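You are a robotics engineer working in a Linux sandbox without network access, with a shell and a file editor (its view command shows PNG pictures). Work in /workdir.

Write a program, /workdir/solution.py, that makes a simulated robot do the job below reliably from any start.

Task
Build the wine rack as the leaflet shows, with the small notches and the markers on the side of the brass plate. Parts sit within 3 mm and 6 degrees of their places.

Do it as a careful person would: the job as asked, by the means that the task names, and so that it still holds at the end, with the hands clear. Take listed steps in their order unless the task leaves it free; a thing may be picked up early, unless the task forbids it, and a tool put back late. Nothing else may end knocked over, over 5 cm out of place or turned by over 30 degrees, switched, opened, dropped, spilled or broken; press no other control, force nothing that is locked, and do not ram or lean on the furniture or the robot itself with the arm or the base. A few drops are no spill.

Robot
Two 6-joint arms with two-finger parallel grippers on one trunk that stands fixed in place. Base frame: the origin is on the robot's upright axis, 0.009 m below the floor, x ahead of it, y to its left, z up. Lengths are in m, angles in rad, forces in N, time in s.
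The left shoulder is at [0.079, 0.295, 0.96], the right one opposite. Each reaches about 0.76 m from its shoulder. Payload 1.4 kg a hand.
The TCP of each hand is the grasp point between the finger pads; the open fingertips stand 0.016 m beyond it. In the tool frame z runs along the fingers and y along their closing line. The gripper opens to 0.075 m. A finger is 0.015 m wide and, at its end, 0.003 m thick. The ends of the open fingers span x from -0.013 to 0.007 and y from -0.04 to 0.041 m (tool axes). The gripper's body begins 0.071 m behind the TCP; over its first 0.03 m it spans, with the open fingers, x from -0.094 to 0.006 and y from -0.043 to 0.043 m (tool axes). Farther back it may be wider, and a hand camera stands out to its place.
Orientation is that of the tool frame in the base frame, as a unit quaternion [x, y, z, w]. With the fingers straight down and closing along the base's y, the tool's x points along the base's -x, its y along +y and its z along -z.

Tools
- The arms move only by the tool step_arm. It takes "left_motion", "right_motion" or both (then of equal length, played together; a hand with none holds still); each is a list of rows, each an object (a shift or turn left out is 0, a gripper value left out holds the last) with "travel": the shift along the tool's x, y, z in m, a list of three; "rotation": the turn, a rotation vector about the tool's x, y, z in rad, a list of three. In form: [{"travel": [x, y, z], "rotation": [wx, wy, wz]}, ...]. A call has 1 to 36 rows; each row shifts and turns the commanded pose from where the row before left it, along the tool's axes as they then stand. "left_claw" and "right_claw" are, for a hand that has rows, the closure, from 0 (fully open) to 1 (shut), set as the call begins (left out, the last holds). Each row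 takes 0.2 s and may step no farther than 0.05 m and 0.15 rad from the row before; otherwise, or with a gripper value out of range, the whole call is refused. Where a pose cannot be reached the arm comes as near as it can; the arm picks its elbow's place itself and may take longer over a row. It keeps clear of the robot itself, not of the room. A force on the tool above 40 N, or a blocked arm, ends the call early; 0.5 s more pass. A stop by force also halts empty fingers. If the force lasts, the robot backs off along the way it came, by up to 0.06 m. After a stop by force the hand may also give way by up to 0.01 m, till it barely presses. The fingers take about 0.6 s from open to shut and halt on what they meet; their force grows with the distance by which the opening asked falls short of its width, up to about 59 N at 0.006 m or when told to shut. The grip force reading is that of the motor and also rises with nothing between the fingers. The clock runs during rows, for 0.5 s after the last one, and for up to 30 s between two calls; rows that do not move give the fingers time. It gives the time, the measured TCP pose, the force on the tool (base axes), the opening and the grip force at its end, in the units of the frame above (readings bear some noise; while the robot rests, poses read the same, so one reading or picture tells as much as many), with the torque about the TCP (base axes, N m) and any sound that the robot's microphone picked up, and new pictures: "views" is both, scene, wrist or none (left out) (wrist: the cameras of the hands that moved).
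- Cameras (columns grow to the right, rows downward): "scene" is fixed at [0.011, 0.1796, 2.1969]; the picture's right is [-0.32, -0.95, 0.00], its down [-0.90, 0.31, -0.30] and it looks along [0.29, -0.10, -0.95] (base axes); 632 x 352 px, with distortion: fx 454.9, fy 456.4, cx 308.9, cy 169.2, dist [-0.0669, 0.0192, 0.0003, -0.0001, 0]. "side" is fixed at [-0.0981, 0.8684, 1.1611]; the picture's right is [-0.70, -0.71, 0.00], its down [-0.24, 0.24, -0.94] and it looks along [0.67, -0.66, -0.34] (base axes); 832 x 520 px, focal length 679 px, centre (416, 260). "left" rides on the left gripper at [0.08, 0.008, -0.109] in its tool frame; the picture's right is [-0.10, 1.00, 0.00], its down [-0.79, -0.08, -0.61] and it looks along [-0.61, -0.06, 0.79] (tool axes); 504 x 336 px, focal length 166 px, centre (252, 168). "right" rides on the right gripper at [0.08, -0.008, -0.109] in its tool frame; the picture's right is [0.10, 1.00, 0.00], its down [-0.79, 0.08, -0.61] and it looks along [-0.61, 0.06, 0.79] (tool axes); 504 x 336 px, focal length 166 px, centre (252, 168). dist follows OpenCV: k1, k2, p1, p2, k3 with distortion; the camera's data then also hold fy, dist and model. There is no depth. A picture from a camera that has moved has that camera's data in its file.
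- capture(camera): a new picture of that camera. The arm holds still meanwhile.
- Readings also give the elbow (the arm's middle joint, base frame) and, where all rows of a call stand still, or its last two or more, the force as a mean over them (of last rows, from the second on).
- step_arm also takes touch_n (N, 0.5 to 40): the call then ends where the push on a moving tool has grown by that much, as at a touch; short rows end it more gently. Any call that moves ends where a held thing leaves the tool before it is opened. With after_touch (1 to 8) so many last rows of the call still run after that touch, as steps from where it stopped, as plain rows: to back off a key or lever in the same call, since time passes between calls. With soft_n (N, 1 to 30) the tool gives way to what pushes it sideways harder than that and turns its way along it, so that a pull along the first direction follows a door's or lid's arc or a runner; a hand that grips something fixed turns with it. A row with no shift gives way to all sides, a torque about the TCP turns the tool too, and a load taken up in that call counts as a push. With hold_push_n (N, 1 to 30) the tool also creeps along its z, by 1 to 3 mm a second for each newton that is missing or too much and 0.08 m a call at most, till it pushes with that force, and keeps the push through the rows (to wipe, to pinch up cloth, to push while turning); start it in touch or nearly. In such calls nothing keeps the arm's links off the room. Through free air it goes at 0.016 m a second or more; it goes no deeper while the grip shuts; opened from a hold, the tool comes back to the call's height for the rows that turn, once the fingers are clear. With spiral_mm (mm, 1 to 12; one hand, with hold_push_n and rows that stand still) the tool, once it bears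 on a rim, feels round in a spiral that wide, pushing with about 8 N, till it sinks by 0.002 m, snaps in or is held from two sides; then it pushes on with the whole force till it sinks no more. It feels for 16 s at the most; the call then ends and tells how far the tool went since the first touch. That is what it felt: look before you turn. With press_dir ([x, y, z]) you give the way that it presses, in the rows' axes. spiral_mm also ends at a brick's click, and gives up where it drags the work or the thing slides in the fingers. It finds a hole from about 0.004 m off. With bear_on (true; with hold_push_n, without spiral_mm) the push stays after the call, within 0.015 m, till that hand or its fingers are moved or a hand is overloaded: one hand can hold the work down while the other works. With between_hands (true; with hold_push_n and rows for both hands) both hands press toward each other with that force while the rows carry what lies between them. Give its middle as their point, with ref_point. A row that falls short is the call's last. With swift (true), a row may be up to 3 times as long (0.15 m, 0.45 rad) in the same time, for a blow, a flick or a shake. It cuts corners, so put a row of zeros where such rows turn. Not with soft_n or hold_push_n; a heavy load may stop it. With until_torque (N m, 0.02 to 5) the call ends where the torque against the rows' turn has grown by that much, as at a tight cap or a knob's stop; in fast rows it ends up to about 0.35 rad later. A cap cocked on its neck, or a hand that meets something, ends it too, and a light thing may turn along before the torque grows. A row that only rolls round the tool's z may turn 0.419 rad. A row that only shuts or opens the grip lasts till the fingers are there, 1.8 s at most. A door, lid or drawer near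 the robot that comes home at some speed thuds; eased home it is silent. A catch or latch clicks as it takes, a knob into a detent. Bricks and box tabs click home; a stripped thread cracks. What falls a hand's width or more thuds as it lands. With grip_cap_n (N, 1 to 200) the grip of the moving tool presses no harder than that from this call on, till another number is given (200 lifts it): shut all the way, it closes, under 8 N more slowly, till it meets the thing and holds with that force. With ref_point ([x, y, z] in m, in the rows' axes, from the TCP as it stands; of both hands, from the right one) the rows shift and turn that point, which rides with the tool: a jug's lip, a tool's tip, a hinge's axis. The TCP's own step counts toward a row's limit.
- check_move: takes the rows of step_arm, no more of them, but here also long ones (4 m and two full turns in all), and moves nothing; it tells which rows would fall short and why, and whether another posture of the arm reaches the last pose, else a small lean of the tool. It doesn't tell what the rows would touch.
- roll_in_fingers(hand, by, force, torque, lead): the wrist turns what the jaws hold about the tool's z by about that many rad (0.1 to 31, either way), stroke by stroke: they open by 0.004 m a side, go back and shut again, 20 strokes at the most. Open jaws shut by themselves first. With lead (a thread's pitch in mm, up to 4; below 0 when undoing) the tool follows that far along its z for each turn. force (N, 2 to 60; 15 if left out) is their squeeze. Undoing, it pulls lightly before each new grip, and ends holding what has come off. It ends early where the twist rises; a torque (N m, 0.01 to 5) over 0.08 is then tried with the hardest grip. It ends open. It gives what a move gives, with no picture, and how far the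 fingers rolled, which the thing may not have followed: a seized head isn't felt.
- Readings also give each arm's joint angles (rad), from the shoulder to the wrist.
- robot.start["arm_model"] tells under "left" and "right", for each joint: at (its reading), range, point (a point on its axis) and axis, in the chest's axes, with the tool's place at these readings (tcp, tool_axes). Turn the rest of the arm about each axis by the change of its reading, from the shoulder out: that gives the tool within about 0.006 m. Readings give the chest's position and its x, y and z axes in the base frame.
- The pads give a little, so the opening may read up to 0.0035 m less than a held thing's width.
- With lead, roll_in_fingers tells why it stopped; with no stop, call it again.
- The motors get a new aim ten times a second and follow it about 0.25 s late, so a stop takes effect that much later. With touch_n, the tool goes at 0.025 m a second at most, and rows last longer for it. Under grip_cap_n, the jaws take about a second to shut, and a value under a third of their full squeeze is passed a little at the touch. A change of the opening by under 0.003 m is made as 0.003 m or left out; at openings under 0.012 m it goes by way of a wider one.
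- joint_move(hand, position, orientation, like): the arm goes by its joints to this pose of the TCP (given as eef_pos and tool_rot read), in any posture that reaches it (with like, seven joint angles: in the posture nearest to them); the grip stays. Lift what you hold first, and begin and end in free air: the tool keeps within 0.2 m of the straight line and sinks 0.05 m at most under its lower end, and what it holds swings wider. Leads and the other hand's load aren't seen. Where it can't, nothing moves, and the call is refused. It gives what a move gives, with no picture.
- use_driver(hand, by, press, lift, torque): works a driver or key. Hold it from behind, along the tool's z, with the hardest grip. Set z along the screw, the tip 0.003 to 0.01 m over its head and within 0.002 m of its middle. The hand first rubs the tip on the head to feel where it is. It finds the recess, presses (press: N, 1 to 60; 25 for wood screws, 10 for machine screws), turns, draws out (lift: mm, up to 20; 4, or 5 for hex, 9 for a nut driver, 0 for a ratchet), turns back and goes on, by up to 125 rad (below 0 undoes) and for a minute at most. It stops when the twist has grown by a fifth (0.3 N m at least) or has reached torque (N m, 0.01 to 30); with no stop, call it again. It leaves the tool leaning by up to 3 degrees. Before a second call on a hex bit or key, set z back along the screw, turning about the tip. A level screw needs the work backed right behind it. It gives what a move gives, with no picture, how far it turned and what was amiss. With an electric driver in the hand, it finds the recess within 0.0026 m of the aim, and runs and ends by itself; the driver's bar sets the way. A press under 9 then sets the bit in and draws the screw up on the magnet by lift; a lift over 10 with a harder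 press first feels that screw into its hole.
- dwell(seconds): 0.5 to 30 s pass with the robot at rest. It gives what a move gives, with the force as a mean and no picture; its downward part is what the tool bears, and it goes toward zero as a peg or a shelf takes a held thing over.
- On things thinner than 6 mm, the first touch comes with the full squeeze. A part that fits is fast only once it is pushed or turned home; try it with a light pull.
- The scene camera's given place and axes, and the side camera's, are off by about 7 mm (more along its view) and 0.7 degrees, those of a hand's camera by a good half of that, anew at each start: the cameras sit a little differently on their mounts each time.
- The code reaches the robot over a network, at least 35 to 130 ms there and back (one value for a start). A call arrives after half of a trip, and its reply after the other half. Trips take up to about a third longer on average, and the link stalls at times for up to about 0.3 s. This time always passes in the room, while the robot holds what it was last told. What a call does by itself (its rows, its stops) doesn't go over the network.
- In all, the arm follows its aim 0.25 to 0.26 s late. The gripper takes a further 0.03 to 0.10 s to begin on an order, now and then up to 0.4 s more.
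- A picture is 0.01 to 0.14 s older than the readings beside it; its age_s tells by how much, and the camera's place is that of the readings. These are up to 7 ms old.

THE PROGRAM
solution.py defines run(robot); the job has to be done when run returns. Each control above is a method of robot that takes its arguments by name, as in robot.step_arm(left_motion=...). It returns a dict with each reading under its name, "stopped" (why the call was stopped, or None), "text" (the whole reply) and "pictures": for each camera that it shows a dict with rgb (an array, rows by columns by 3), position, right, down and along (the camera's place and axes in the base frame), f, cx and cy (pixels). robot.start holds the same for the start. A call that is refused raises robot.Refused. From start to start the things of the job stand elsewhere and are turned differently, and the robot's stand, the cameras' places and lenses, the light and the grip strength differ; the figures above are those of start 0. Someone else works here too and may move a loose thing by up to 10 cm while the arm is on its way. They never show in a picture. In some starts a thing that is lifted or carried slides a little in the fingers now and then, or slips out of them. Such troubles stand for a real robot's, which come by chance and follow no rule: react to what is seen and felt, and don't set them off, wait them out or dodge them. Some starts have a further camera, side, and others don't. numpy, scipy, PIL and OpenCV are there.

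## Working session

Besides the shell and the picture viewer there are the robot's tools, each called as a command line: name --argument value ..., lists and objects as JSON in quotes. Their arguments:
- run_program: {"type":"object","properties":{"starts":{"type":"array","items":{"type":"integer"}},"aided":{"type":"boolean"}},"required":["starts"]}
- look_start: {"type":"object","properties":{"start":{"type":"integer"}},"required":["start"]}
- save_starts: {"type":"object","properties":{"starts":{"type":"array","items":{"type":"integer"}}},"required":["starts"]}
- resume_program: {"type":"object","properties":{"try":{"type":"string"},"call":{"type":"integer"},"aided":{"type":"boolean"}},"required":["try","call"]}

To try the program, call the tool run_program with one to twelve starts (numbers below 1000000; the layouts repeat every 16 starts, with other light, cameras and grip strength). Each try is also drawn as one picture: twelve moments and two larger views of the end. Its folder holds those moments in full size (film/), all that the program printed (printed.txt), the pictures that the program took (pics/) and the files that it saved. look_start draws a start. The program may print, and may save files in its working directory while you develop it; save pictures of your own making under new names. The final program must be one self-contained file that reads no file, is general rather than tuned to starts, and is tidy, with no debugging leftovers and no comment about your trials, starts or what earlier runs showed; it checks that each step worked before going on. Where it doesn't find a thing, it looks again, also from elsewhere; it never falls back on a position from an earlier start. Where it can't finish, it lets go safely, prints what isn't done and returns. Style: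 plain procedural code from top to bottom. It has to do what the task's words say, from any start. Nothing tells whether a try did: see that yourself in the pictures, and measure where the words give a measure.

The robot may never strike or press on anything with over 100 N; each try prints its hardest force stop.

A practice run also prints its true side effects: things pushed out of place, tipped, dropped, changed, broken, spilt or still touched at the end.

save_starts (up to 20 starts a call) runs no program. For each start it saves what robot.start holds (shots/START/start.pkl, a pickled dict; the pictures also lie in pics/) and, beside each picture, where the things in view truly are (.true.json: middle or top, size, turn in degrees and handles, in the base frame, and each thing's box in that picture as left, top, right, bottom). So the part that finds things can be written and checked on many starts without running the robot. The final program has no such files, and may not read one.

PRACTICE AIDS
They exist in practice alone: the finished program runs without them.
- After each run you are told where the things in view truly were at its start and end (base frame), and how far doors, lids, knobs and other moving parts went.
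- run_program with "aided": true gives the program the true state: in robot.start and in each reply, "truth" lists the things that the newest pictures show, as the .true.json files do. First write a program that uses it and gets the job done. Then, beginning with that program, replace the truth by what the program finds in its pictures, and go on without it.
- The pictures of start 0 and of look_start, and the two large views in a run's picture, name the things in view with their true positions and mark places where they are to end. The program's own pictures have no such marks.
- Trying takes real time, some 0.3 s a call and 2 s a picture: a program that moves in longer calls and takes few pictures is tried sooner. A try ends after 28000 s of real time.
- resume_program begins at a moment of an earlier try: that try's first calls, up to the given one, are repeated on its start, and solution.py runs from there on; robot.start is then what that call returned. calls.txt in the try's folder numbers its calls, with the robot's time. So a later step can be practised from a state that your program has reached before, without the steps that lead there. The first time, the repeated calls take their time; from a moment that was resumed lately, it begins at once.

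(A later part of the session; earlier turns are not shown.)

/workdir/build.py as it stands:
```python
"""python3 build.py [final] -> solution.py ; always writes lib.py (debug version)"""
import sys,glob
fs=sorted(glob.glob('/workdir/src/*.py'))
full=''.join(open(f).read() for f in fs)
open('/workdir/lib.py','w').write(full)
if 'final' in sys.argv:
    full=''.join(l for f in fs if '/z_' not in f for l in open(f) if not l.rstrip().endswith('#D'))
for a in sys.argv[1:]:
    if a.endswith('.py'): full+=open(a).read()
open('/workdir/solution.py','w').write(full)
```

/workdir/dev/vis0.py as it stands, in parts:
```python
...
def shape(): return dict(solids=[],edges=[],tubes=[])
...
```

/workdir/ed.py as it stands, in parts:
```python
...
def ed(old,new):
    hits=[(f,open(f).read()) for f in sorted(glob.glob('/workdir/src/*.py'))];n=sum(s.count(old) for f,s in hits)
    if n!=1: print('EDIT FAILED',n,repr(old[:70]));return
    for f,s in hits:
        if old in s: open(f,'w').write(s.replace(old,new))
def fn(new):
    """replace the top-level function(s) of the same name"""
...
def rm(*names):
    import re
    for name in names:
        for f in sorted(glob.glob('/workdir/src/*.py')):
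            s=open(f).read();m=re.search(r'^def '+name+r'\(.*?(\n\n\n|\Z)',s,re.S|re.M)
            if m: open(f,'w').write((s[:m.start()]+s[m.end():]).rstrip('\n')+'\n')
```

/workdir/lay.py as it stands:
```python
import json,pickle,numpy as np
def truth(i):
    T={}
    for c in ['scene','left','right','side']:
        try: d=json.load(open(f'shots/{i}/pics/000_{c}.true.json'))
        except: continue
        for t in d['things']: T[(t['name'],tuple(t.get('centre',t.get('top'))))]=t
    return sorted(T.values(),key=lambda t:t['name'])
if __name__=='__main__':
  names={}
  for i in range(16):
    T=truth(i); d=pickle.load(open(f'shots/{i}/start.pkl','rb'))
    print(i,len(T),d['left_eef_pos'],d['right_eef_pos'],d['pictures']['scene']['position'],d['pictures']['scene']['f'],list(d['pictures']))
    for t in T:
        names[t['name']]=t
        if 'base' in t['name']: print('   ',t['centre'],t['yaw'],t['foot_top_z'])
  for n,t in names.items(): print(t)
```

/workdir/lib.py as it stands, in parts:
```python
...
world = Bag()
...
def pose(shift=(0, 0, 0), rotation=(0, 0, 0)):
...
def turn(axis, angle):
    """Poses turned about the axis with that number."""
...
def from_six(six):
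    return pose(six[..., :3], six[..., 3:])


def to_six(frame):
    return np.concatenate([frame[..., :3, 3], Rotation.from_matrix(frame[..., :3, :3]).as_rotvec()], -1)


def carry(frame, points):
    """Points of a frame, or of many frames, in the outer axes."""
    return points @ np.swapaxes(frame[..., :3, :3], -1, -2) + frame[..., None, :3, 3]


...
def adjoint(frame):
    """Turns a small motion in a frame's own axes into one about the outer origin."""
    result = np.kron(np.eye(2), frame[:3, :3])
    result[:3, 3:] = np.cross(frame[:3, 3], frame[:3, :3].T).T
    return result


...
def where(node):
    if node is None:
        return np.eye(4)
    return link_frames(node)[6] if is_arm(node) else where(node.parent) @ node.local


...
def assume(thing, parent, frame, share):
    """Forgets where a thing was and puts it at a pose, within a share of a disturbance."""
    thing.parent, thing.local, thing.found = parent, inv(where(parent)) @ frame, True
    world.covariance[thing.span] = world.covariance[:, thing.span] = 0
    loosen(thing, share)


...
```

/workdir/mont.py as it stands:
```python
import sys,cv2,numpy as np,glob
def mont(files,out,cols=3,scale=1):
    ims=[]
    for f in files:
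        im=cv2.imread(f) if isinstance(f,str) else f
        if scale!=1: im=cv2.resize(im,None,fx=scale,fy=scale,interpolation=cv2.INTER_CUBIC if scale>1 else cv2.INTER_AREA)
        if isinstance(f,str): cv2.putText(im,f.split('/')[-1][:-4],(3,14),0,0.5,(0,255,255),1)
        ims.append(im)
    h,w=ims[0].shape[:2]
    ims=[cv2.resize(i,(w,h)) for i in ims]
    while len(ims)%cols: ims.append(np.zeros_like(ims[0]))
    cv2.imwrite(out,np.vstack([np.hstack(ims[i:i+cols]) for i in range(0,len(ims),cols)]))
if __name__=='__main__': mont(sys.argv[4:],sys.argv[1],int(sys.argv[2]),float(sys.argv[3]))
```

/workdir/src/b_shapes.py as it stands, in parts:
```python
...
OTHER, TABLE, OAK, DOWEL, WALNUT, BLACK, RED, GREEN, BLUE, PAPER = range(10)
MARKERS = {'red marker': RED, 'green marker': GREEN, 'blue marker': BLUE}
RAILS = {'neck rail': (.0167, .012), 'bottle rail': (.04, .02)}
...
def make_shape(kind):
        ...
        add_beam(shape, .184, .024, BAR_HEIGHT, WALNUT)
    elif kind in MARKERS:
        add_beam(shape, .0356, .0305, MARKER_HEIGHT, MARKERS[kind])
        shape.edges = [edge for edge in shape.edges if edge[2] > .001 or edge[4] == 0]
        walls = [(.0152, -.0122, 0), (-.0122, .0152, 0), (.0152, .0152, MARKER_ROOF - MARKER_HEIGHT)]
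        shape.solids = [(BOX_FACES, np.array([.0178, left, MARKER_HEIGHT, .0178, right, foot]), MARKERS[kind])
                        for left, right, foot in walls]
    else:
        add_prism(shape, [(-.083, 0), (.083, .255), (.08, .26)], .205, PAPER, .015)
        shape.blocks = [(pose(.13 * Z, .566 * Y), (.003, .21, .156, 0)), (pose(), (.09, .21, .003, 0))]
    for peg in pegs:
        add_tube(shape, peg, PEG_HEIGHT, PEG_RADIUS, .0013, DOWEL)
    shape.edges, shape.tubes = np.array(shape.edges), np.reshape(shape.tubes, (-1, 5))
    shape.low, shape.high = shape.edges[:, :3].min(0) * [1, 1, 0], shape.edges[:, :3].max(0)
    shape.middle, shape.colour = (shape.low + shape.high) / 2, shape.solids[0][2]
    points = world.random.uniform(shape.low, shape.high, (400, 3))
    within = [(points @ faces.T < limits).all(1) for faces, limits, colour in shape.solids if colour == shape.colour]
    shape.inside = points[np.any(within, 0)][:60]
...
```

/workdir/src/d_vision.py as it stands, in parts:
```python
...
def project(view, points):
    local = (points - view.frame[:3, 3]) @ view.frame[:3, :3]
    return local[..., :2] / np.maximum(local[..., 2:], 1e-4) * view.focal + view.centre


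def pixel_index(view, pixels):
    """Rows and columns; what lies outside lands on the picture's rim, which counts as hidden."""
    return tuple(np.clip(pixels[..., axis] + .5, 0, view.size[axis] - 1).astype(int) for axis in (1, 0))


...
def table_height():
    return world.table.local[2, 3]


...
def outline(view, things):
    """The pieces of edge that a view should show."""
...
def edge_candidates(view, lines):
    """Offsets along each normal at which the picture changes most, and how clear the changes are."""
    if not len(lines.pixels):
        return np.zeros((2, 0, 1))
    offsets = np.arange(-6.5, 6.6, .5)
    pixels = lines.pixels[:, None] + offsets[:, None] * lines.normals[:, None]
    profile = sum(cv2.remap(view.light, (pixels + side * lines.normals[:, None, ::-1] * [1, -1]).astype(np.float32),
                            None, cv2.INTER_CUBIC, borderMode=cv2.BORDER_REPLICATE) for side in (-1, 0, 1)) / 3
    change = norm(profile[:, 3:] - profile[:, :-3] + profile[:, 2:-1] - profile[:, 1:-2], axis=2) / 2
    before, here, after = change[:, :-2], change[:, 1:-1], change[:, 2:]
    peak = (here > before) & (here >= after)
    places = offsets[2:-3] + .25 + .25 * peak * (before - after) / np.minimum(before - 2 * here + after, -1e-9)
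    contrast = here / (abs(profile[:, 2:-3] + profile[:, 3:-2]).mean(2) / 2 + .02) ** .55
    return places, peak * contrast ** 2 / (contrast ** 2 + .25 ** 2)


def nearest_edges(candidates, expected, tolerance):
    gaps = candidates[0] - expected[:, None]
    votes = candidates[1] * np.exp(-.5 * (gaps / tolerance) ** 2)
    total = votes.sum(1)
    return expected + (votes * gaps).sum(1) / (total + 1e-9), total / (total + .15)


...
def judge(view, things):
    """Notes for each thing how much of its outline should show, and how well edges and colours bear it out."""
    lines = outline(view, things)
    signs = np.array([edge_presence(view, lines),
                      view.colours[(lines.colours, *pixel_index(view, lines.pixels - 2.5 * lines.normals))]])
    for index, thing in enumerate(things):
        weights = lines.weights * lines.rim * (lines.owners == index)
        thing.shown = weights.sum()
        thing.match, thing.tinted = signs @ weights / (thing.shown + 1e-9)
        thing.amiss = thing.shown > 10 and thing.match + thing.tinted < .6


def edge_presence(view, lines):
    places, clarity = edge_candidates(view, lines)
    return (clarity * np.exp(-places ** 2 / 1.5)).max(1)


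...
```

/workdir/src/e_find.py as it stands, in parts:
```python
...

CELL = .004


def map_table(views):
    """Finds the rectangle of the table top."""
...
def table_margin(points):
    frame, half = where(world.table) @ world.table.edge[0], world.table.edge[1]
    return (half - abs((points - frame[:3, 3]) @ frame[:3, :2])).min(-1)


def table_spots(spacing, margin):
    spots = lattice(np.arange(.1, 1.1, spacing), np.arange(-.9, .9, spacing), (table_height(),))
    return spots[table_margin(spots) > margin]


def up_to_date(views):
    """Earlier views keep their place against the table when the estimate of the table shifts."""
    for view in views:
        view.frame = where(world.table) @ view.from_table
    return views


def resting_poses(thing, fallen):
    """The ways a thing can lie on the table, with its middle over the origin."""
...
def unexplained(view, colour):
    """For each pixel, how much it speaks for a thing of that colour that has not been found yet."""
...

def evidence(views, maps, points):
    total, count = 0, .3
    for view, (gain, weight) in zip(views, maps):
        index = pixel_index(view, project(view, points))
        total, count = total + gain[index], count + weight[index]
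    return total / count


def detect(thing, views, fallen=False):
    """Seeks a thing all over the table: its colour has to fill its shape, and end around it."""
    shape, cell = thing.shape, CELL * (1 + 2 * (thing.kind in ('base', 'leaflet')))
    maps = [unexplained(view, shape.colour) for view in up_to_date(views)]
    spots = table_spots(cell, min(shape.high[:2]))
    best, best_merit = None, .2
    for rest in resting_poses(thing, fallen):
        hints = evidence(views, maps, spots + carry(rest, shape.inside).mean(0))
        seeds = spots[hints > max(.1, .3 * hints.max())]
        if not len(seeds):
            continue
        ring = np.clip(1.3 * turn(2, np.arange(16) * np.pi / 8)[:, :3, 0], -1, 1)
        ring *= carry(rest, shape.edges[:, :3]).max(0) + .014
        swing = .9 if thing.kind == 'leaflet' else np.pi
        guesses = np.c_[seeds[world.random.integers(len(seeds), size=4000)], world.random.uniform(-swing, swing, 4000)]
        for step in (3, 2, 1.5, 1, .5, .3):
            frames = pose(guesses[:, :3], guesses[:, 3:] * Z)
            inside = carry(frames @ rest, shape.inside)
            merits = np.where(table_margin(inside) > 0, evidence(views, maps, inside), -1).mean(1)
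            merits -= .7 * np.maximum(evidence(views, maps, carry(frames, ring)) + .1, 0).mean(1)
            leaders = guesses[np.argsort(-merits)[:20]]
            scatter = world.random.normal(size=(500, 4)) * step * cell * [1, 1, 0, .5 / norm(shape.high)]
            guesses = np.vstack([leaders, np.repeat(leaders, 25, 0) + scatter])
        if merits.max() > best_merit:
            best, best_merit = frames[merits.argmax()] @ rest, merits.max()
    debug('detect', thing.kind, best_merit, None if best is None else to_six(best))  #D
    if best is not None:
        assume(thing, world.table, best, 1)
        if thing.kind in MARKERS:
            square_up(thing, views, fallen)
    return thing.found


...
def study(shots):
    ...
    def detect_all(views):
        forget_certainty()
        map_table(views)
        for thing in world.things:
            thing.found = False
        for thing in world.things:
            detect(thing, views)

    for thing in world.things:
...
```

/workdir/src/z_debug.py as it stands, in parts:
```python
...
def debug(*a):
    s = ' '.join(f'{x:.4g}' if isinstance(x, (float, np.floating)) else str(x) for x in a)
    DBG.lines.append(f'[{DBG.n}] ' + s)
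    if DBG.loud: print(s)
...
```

```bash
cd /workdir && python3 - <<'EOF'
from ed import *
ed("[(-.083, 0), (.083, .255), (.08, .26)], .205","[(-.077, .003), (.077, .26), (.074, .265)], .206")
ed("pose(.13 * Z, .566 * Y)","pose(.133 * Z, .535 * Y)")
ed("thing.match + thing.tinted < .6","(thing.match < .42 or thing.match + thing.tinted < .8)")
EOF
grep -v detect v/survey31.txt | cut -c5-150 | sed -n '1,5p;28,40p'; grep "detect [rp]" v/survey31.txt | cut -c12-50 | tr '\n' ' '; python3 -c "
import cv2,numpy as np
a=cv2.imread('v/s24.png');h=a.shape[0]//4;w=a.shape[1]//3
cv2.imwrite('v/a.png',np.hstack([a[:h,:w],a[2*h:3*h,2*w:]]))"
```

```text
  doubt 0 ['post16 o4 s10 m0.17 t0.42']
  doubt 0 ['base0 o12 s113 m0.63 t0.54', 'top8 o15 s75 m0.39 t0.40', 'post10 o0 s19 m0.36 t0.24', 'post11 o-2 s28 m0.36 t0.24', 'post12 o-1 s14 m0
  doubt 1 ['post17 o7 s10 m0.21 t0.24']
  doubt 0 ['post10 o-1 s11 m0.24 t0.04', 'post11 o-2 s11 m0.23 t0.04', 'post12 o-1 s11 m0.21 t0.00', 'post14 o1 s12 m0.07 t0.17', 'post15 o-1 s12 
  doubt 1 ['post12 o15 s10 m0.31 t0.26', 'post14 o6 s21 m0.13 t0.30', 'post16 o0 s11 m0.08 t0.18', 'post17 o5 s12 m0.34 t0.08']
  doubt 2 ['post14 o1 s25 m0.11 t0.27', 'post16 o1 s22 m0.20 t0.21']
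  doubt 0 ['post14 o-2 s13 m0.09 t0.16', 'post16 o-2 s20 m0.10 t0.24']
  doubt 1 ['post14 o3 s12 m0.10 t0.22', 'post16 o1 s15 m0.15 t0.22']
  doubt 2 ['post14 o1 s19 m0.11 t0.25']
  doubt 3 ['post16 o0 s20 m0.09 t0.29']
rails [-0.1131 -0.102  -0.0501  0.0567  0.0923  0.1096]
  doubt 0 ['post13 o2 s12 m0.34 t0.00']
  doubt 1 ['post13 o3 s12 m0.19 t0.12']
  doubt 2 ['post13 o0 s12 m0.17 t0.08']
rails [-0.1887 -0.1504 -0.1451  0.1649  0.1832  0.1901]
post 0.5601 [ 0.3263  0.4205  0.74   -0 post 0.4857 [ 0.305   0.4295  0.74   -0 post 0.4797 [ 0.3596  0.4293  0.74   -0 post 0.395 [ 0.296   0.396   0.74   -0. post 0.3372 [ 0.8673 -0.1059  0.74    0 post 0.3145 [0.3449 0.377  0.74   0.    post 0.3152 [ 0.8669 -0.0797  0.74    0 post 0.2848 [0.3929 0.4281 0.74   0.    red marker 0.708 [0.2746 0.2188 0.74    post 0.5257 [ 0.2965 -0.2987  0.7468  0 post 0.5293 [ 0.3493 -0.2934  0.7468  0 post 0.4564 [ 0.2773  0.0116  0.7468  0 post 0.4544 [ 0.2239  0.1443  0.7468 -0 post 0.4444 [0.277  0.2807 0.7468 0.    post 0.3933 [ 0.2447  0.4783  0.7468  0 post 0.3597 [0.3104 0.3924 0.7468 0.    post 0.305 [0.3719 0.6131 0.7468 0.     red marker 0.7414 [0.2946 0.2094 0.7468 
```

View /workdir/v/a.png

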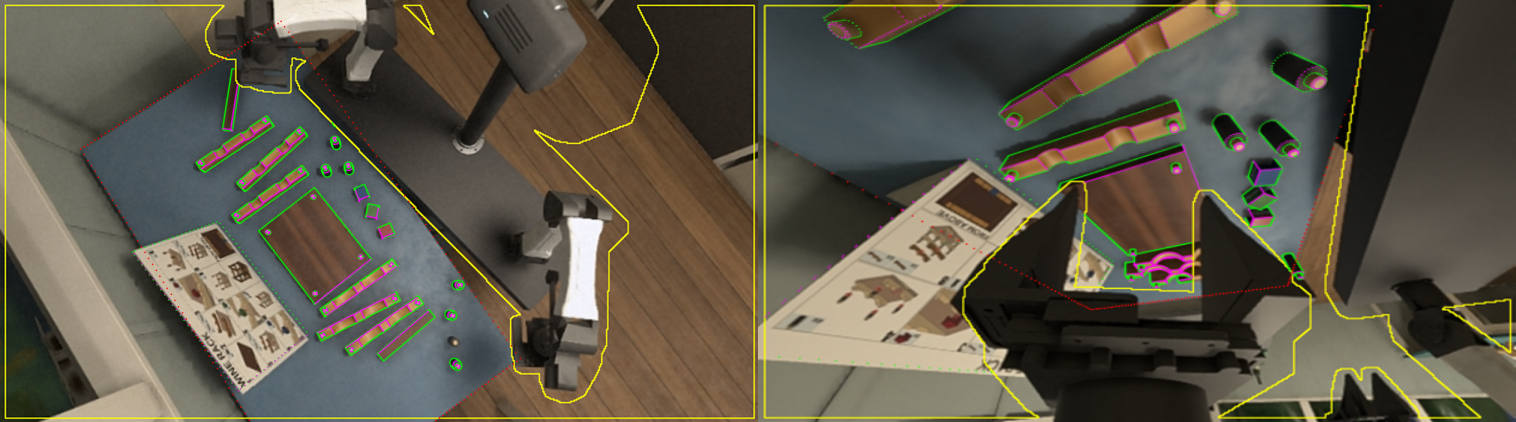

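```bash
cd /workdir && python3 - <<'EOF'
from ed import *
rm('square_up')
fn('''
def evidence(views, maps, points):
    total, count = 0, .3
    for view, (gain, weight) in zip(views, maps):
        index = pixel_index(view, project(view, points))
        total, count = total + gain[index], count + weight[index]
    return total / count


def best_cover(shape, rest, seeds, views, maps):
    """The pose near some seed points at which the shape's colour fills it and ends around it."""
    ring = np.clip(1.3 * turn(2, np.arange(16) * np.pi / 8)[:, :3, 0], -1, 1)
    ring *= carry(rest, shape.edges[:, :3]).max(0) + .014
    swing = .9 if shape.colour == PAPER else np.pi
    guesses = np.c_[seeds[world.random.integers(len(seeds), size=3000)], world.random.uniform(-swing, swing, 3000)]
    for step in np.array([3, 2, 1.5, 1, .5, .3]) * (.004 + .04 * shape.high[1]):
        frames = pose(guesses[:, :3], guesses[:, 3:] * Z)
        inside = carry(frames @ rest, shape.inside)
        merits = np.where(table_margin(inside) > 0, evidence(views, maps, inside), -1).mean(1)
        merits -= .7 * np.maximum(evidence(views, maps, carry(frames, ring)) + .1, 0).mean(1)
        leaders = guesses[np.argsort(-merits)[:20]]
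        scatter = world.random.normal(size=(400, 4)) * step * [1, 1, 0, .5 / norm(shape.high)]
        guesses = np.vstack([leaders, np.repeat(leaders, 20, 0) + scatter])
    return merits.max(), frames[merits.argmax()]


def detect(thing, views, fallen=False):
    """Seeks a thing all over the table by its colour, and accepts it where its edges show too."""
    maps = [unexplained(view, thing.shape.colour) for view in up_to_date(views)]
    spots = table_spots(.005 + .04 * thing.shape.high[1], .004)
    for attempt in range(5):
        trials = []
        for rest in resting_poses(thing, fallen):
            hints = evidence(views, maps, spots + carry(rest, thing.shape.inside).mean(0))
            if hints.max() <= .15:
                continue
            merit, frame = best_cover(thing.shape, rest, spots[hints > max(.15, .3 * hints.max())], views, maps)
            quarters = (0, 1, 2, 3) if thing.kind in MARKERS else (0, 2)
            for quarter in quarters[:len(quarters) // 2 if rest[2, 2] > .9 else None] if merit > .1 else ():
                assume(thing, world.table, frame @ turn(2, quarter * np.pi / 2) @ rest, .5)
                polish(thing, views)
                trials.append((edge_support(thing, views), merit, where(thing)))
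        thing.found = False
        if not trials:
            break
        support, merit, frame = max(trials, key=lambda trial: trial[0] + .3 * trial[1])
        debug('detect', thing.kind, support, merit, to_six(frame))  #D
        if support > .45 and support + merit > .8:
            assume(thing, world.table, frame, .5)
            break
        spots = spots[norm(spots - carry(frame, thing.shape.middle) * [1, 1, 0] - table_height() * Z, axis=1) > .03]
    return thing.found


def polish(thing, views):
    """Slides and turns a thing on the table till its edges fit all the views."""
    for tolerances in ((3, 2, 1.5), (1.2, 1, .8)):
        outlines = [outline(view, [thing]) for view in views]
        candidates = np.concatenate([edge_candidates(view, lines) for view, lines in zip(views, outlines)], 1)
        pivot, motion = pose(where(thing)[:3, 3]), np.zeros(6)
        slopes = np.vstack([lines.slopes for lines in outlines]) @ adjoint(pivot) * [1, 1, 0, 0, 0, 1]
        for tolerance in tolerances:
            offsets, trust = nearest_edges(candidates, slopes @ motion, tolerance)
            weighted = slopes.T * trust * np.concatenate([lines.weights for lines in outlines])
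            motion = np.linalg.solve(weighted @ slopes + np.diag(np.repeat([1e4, 10], 3)), weighted @ offsets)
        thing.local = inv(where(world.table)) @ pivot @ from_six(motion) @ inv(pivot) @ where(thing)


def edge_support(thing, views):
    """The share of a thing's edges that the views show where they should be."""
    support, total = 0, 2
    for view in up_to_date(views):
        lines = outline(view, [thing])
        weights = lines.weights * (.3 + .7 * lines.rim)
        support, total = support + edge_presence(view, lines) @ weights, total + weights.sum()
    return support / total
''')
ed("np.zeros((2, 0, 1))","np.zeros((2, 0, 22))")
ed("CELL = .004\n\n\n","")
ed("""        for thing in world.things:
            detect(thing, views)
""","""        for thing in world.things:
            if not detect(thing, views) and thing.kind in RAILS:
                thing.shape = world.shapes[next(kind for kind in RAILS if kind != thing.kind)]
                detect(thing, views)
""")
EOF
python3 build.py; (python3 t_survey.py 16 17 18 19 20 21 22 23 > v/o1.txt 2>&1 & python3 t_survey.py 24 25 26 27 28 29 30 31 > v/o2.txt 2>&1; wait; cat v/o1.txt v/o2.txt | cut -d' ' -f1,2,7-); for k in base leaflet rail bar post marker; do echo $k $(cat v/survey*.txt | grep "detect.* $k" | sed "s/.*$k //" | awk '{printf "%.2f/%.2f\n",$1,$2}' | sort -n | head -14); done
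```

```text
added best_cover
added polish
16 18s yaw [-1, 0] brass 275 0 missing [] med [-5.9  5.2 -1.1] max 3.5  -0.1125  0.1471 0
17 18s 0.007 -0.054] yaw [-1, 0] brass 195 -9 missing [] med [-1.1 -1.   1.9] max 3.1  -0.1159  0.1328 0
18 19s yaw [-1, 1] brass 260 -0 missing [] med [0.6 6.6 3.1] max 2.9  -0.1113  0.1012 0
19 21s  0.063] yaw [0, 1] brass 190 -9 missing [] med [-0.5  1.7  0.7] max 2.7  -0.1508  0.1231 9
20 21s  0.09 ] yaw [0, 0] brass -86 -36 missing ['base'] med [-2.1  0.3  2.8] max 1731.5  -0.1292  0.1313 1
21 21s -0.219] yaw [0, -1] brass 206 -8 missing [] med [-1.   4.9  3.9] max 1.9  -0.1568  0.1226 9
22 19s -0.051] yaw [0, 0] brass 238 -0 missing [] med [-2.6  4.8 -0.4] max 2.7  -0.1227  0.0967 4
23 19s -0.074] yaw [0, -1] brass 229 -0 missing [] med [0.5 0.9 4.1] max 3.6  -0.1187  0.1289 0
24 18s  0.089] yaw [0, 1] brass 201 -0 missing [] med [ 2.8 -0.7  3.4] max 0.9  -0.122   0.1326 0
25 24s 0.048 -0.041] yaw [0, 1] brass 172 -4 missing [] med [-1.   3.2  5.6] max 1.0  -0.1469  0.1334 15
26 22s 0.075 -0.072] yaw [0, 0] brass 137 -8 missing ['base'] med [-0.9  2.   4.8] max 1728.7  -0.1129  0.089  7
27 18s 0.006 -0.241] yaw [-1, 0] brass 261 -9 missing [] med [ 0.9  5.4 -1.9] max 2.7  -0.1098  0.103  0
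28 19s yaw [-1, 0] brass 147 -11 missing [] med [-0.8 -0.3  1.6] max 2.2  -0.1255  0.0886 0
29 22s 0.003] yaw [0, 0] brass 238 -2 missing [] med [1.9 1.4 0.3] max 1.8  -0.1462  0.1456 9
30 25s -0.017 -0.051] yaw [0, 1] brass 218 -8 missing [] med [-1.9  5.4  0.6] max 3.6  -0.1425  0.1309 21
31 19s -0.03 ] yaw [-1, -1] brass 95 -14 missing ['base'] med [-4.8  2.2  0.7] max 1733.1  -0.1028  0.1215 0
base 0.34/0.89 0.35/0.89 0.38/0.90 0.38/0.92 0.38/0.92 0.39/0.92 0.39/0.92 0.40/0.88 0.40/0.92 0.40/0.92 0.40/0.92 0.41/0.89 0.41/0.90 0.41/0.90
leaflet 0.76/0.45 0.76/0.53 0.77/0.62 0.78/0.60 0.79/0.69 0.79/0.71 0.79/0.72 0.80/0.56 0.80/0.73 0.81/0.47 0.81/0.70 0.81/0.73 0.81/0.75 0.82/0.33
rail 0.37/0.81 0.42/0.81 0.48/0.86 0.51/0.65 0.51/0.70 0.52/0.70 0.52/0.78 0.53/0.79 0.55/0.65 0.55/0.69 0.56/0.68 0.57/0.60 0.57/0.63 0.57/0.67
bar 0.16/0.63 0.53/0.58 0.56/0.25 0.56/0.61 0.56/0.73 0.57/0.59 0.57/0.69 0.59/0.76 0.62/0.72 0.62/0.72 0.63/0.72 0.65/0.75 0.66/0.74 0.66/0.88
post 0.03/0.17 0.07/0.29 0.07/0.33 0.08/0.22 0.08/0.28 0.08/0.29 0.09/0.26 0.09/0.26 0.09/0.33 0.09/0.34 0.09/0.54 0.09/0.55 0.10/0.30 0.10/0.33
marker 0.41/0.72 0.49/0.75 0.50/0.73 0.51/0.73 0.52/0.70 0.52/0.72 0.52/0.75 0.53/0.73 0.54/0.75 0.55/0.71 0.55/0.72 0.56/0.72 0.56/0.73 0.56/0.74
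```

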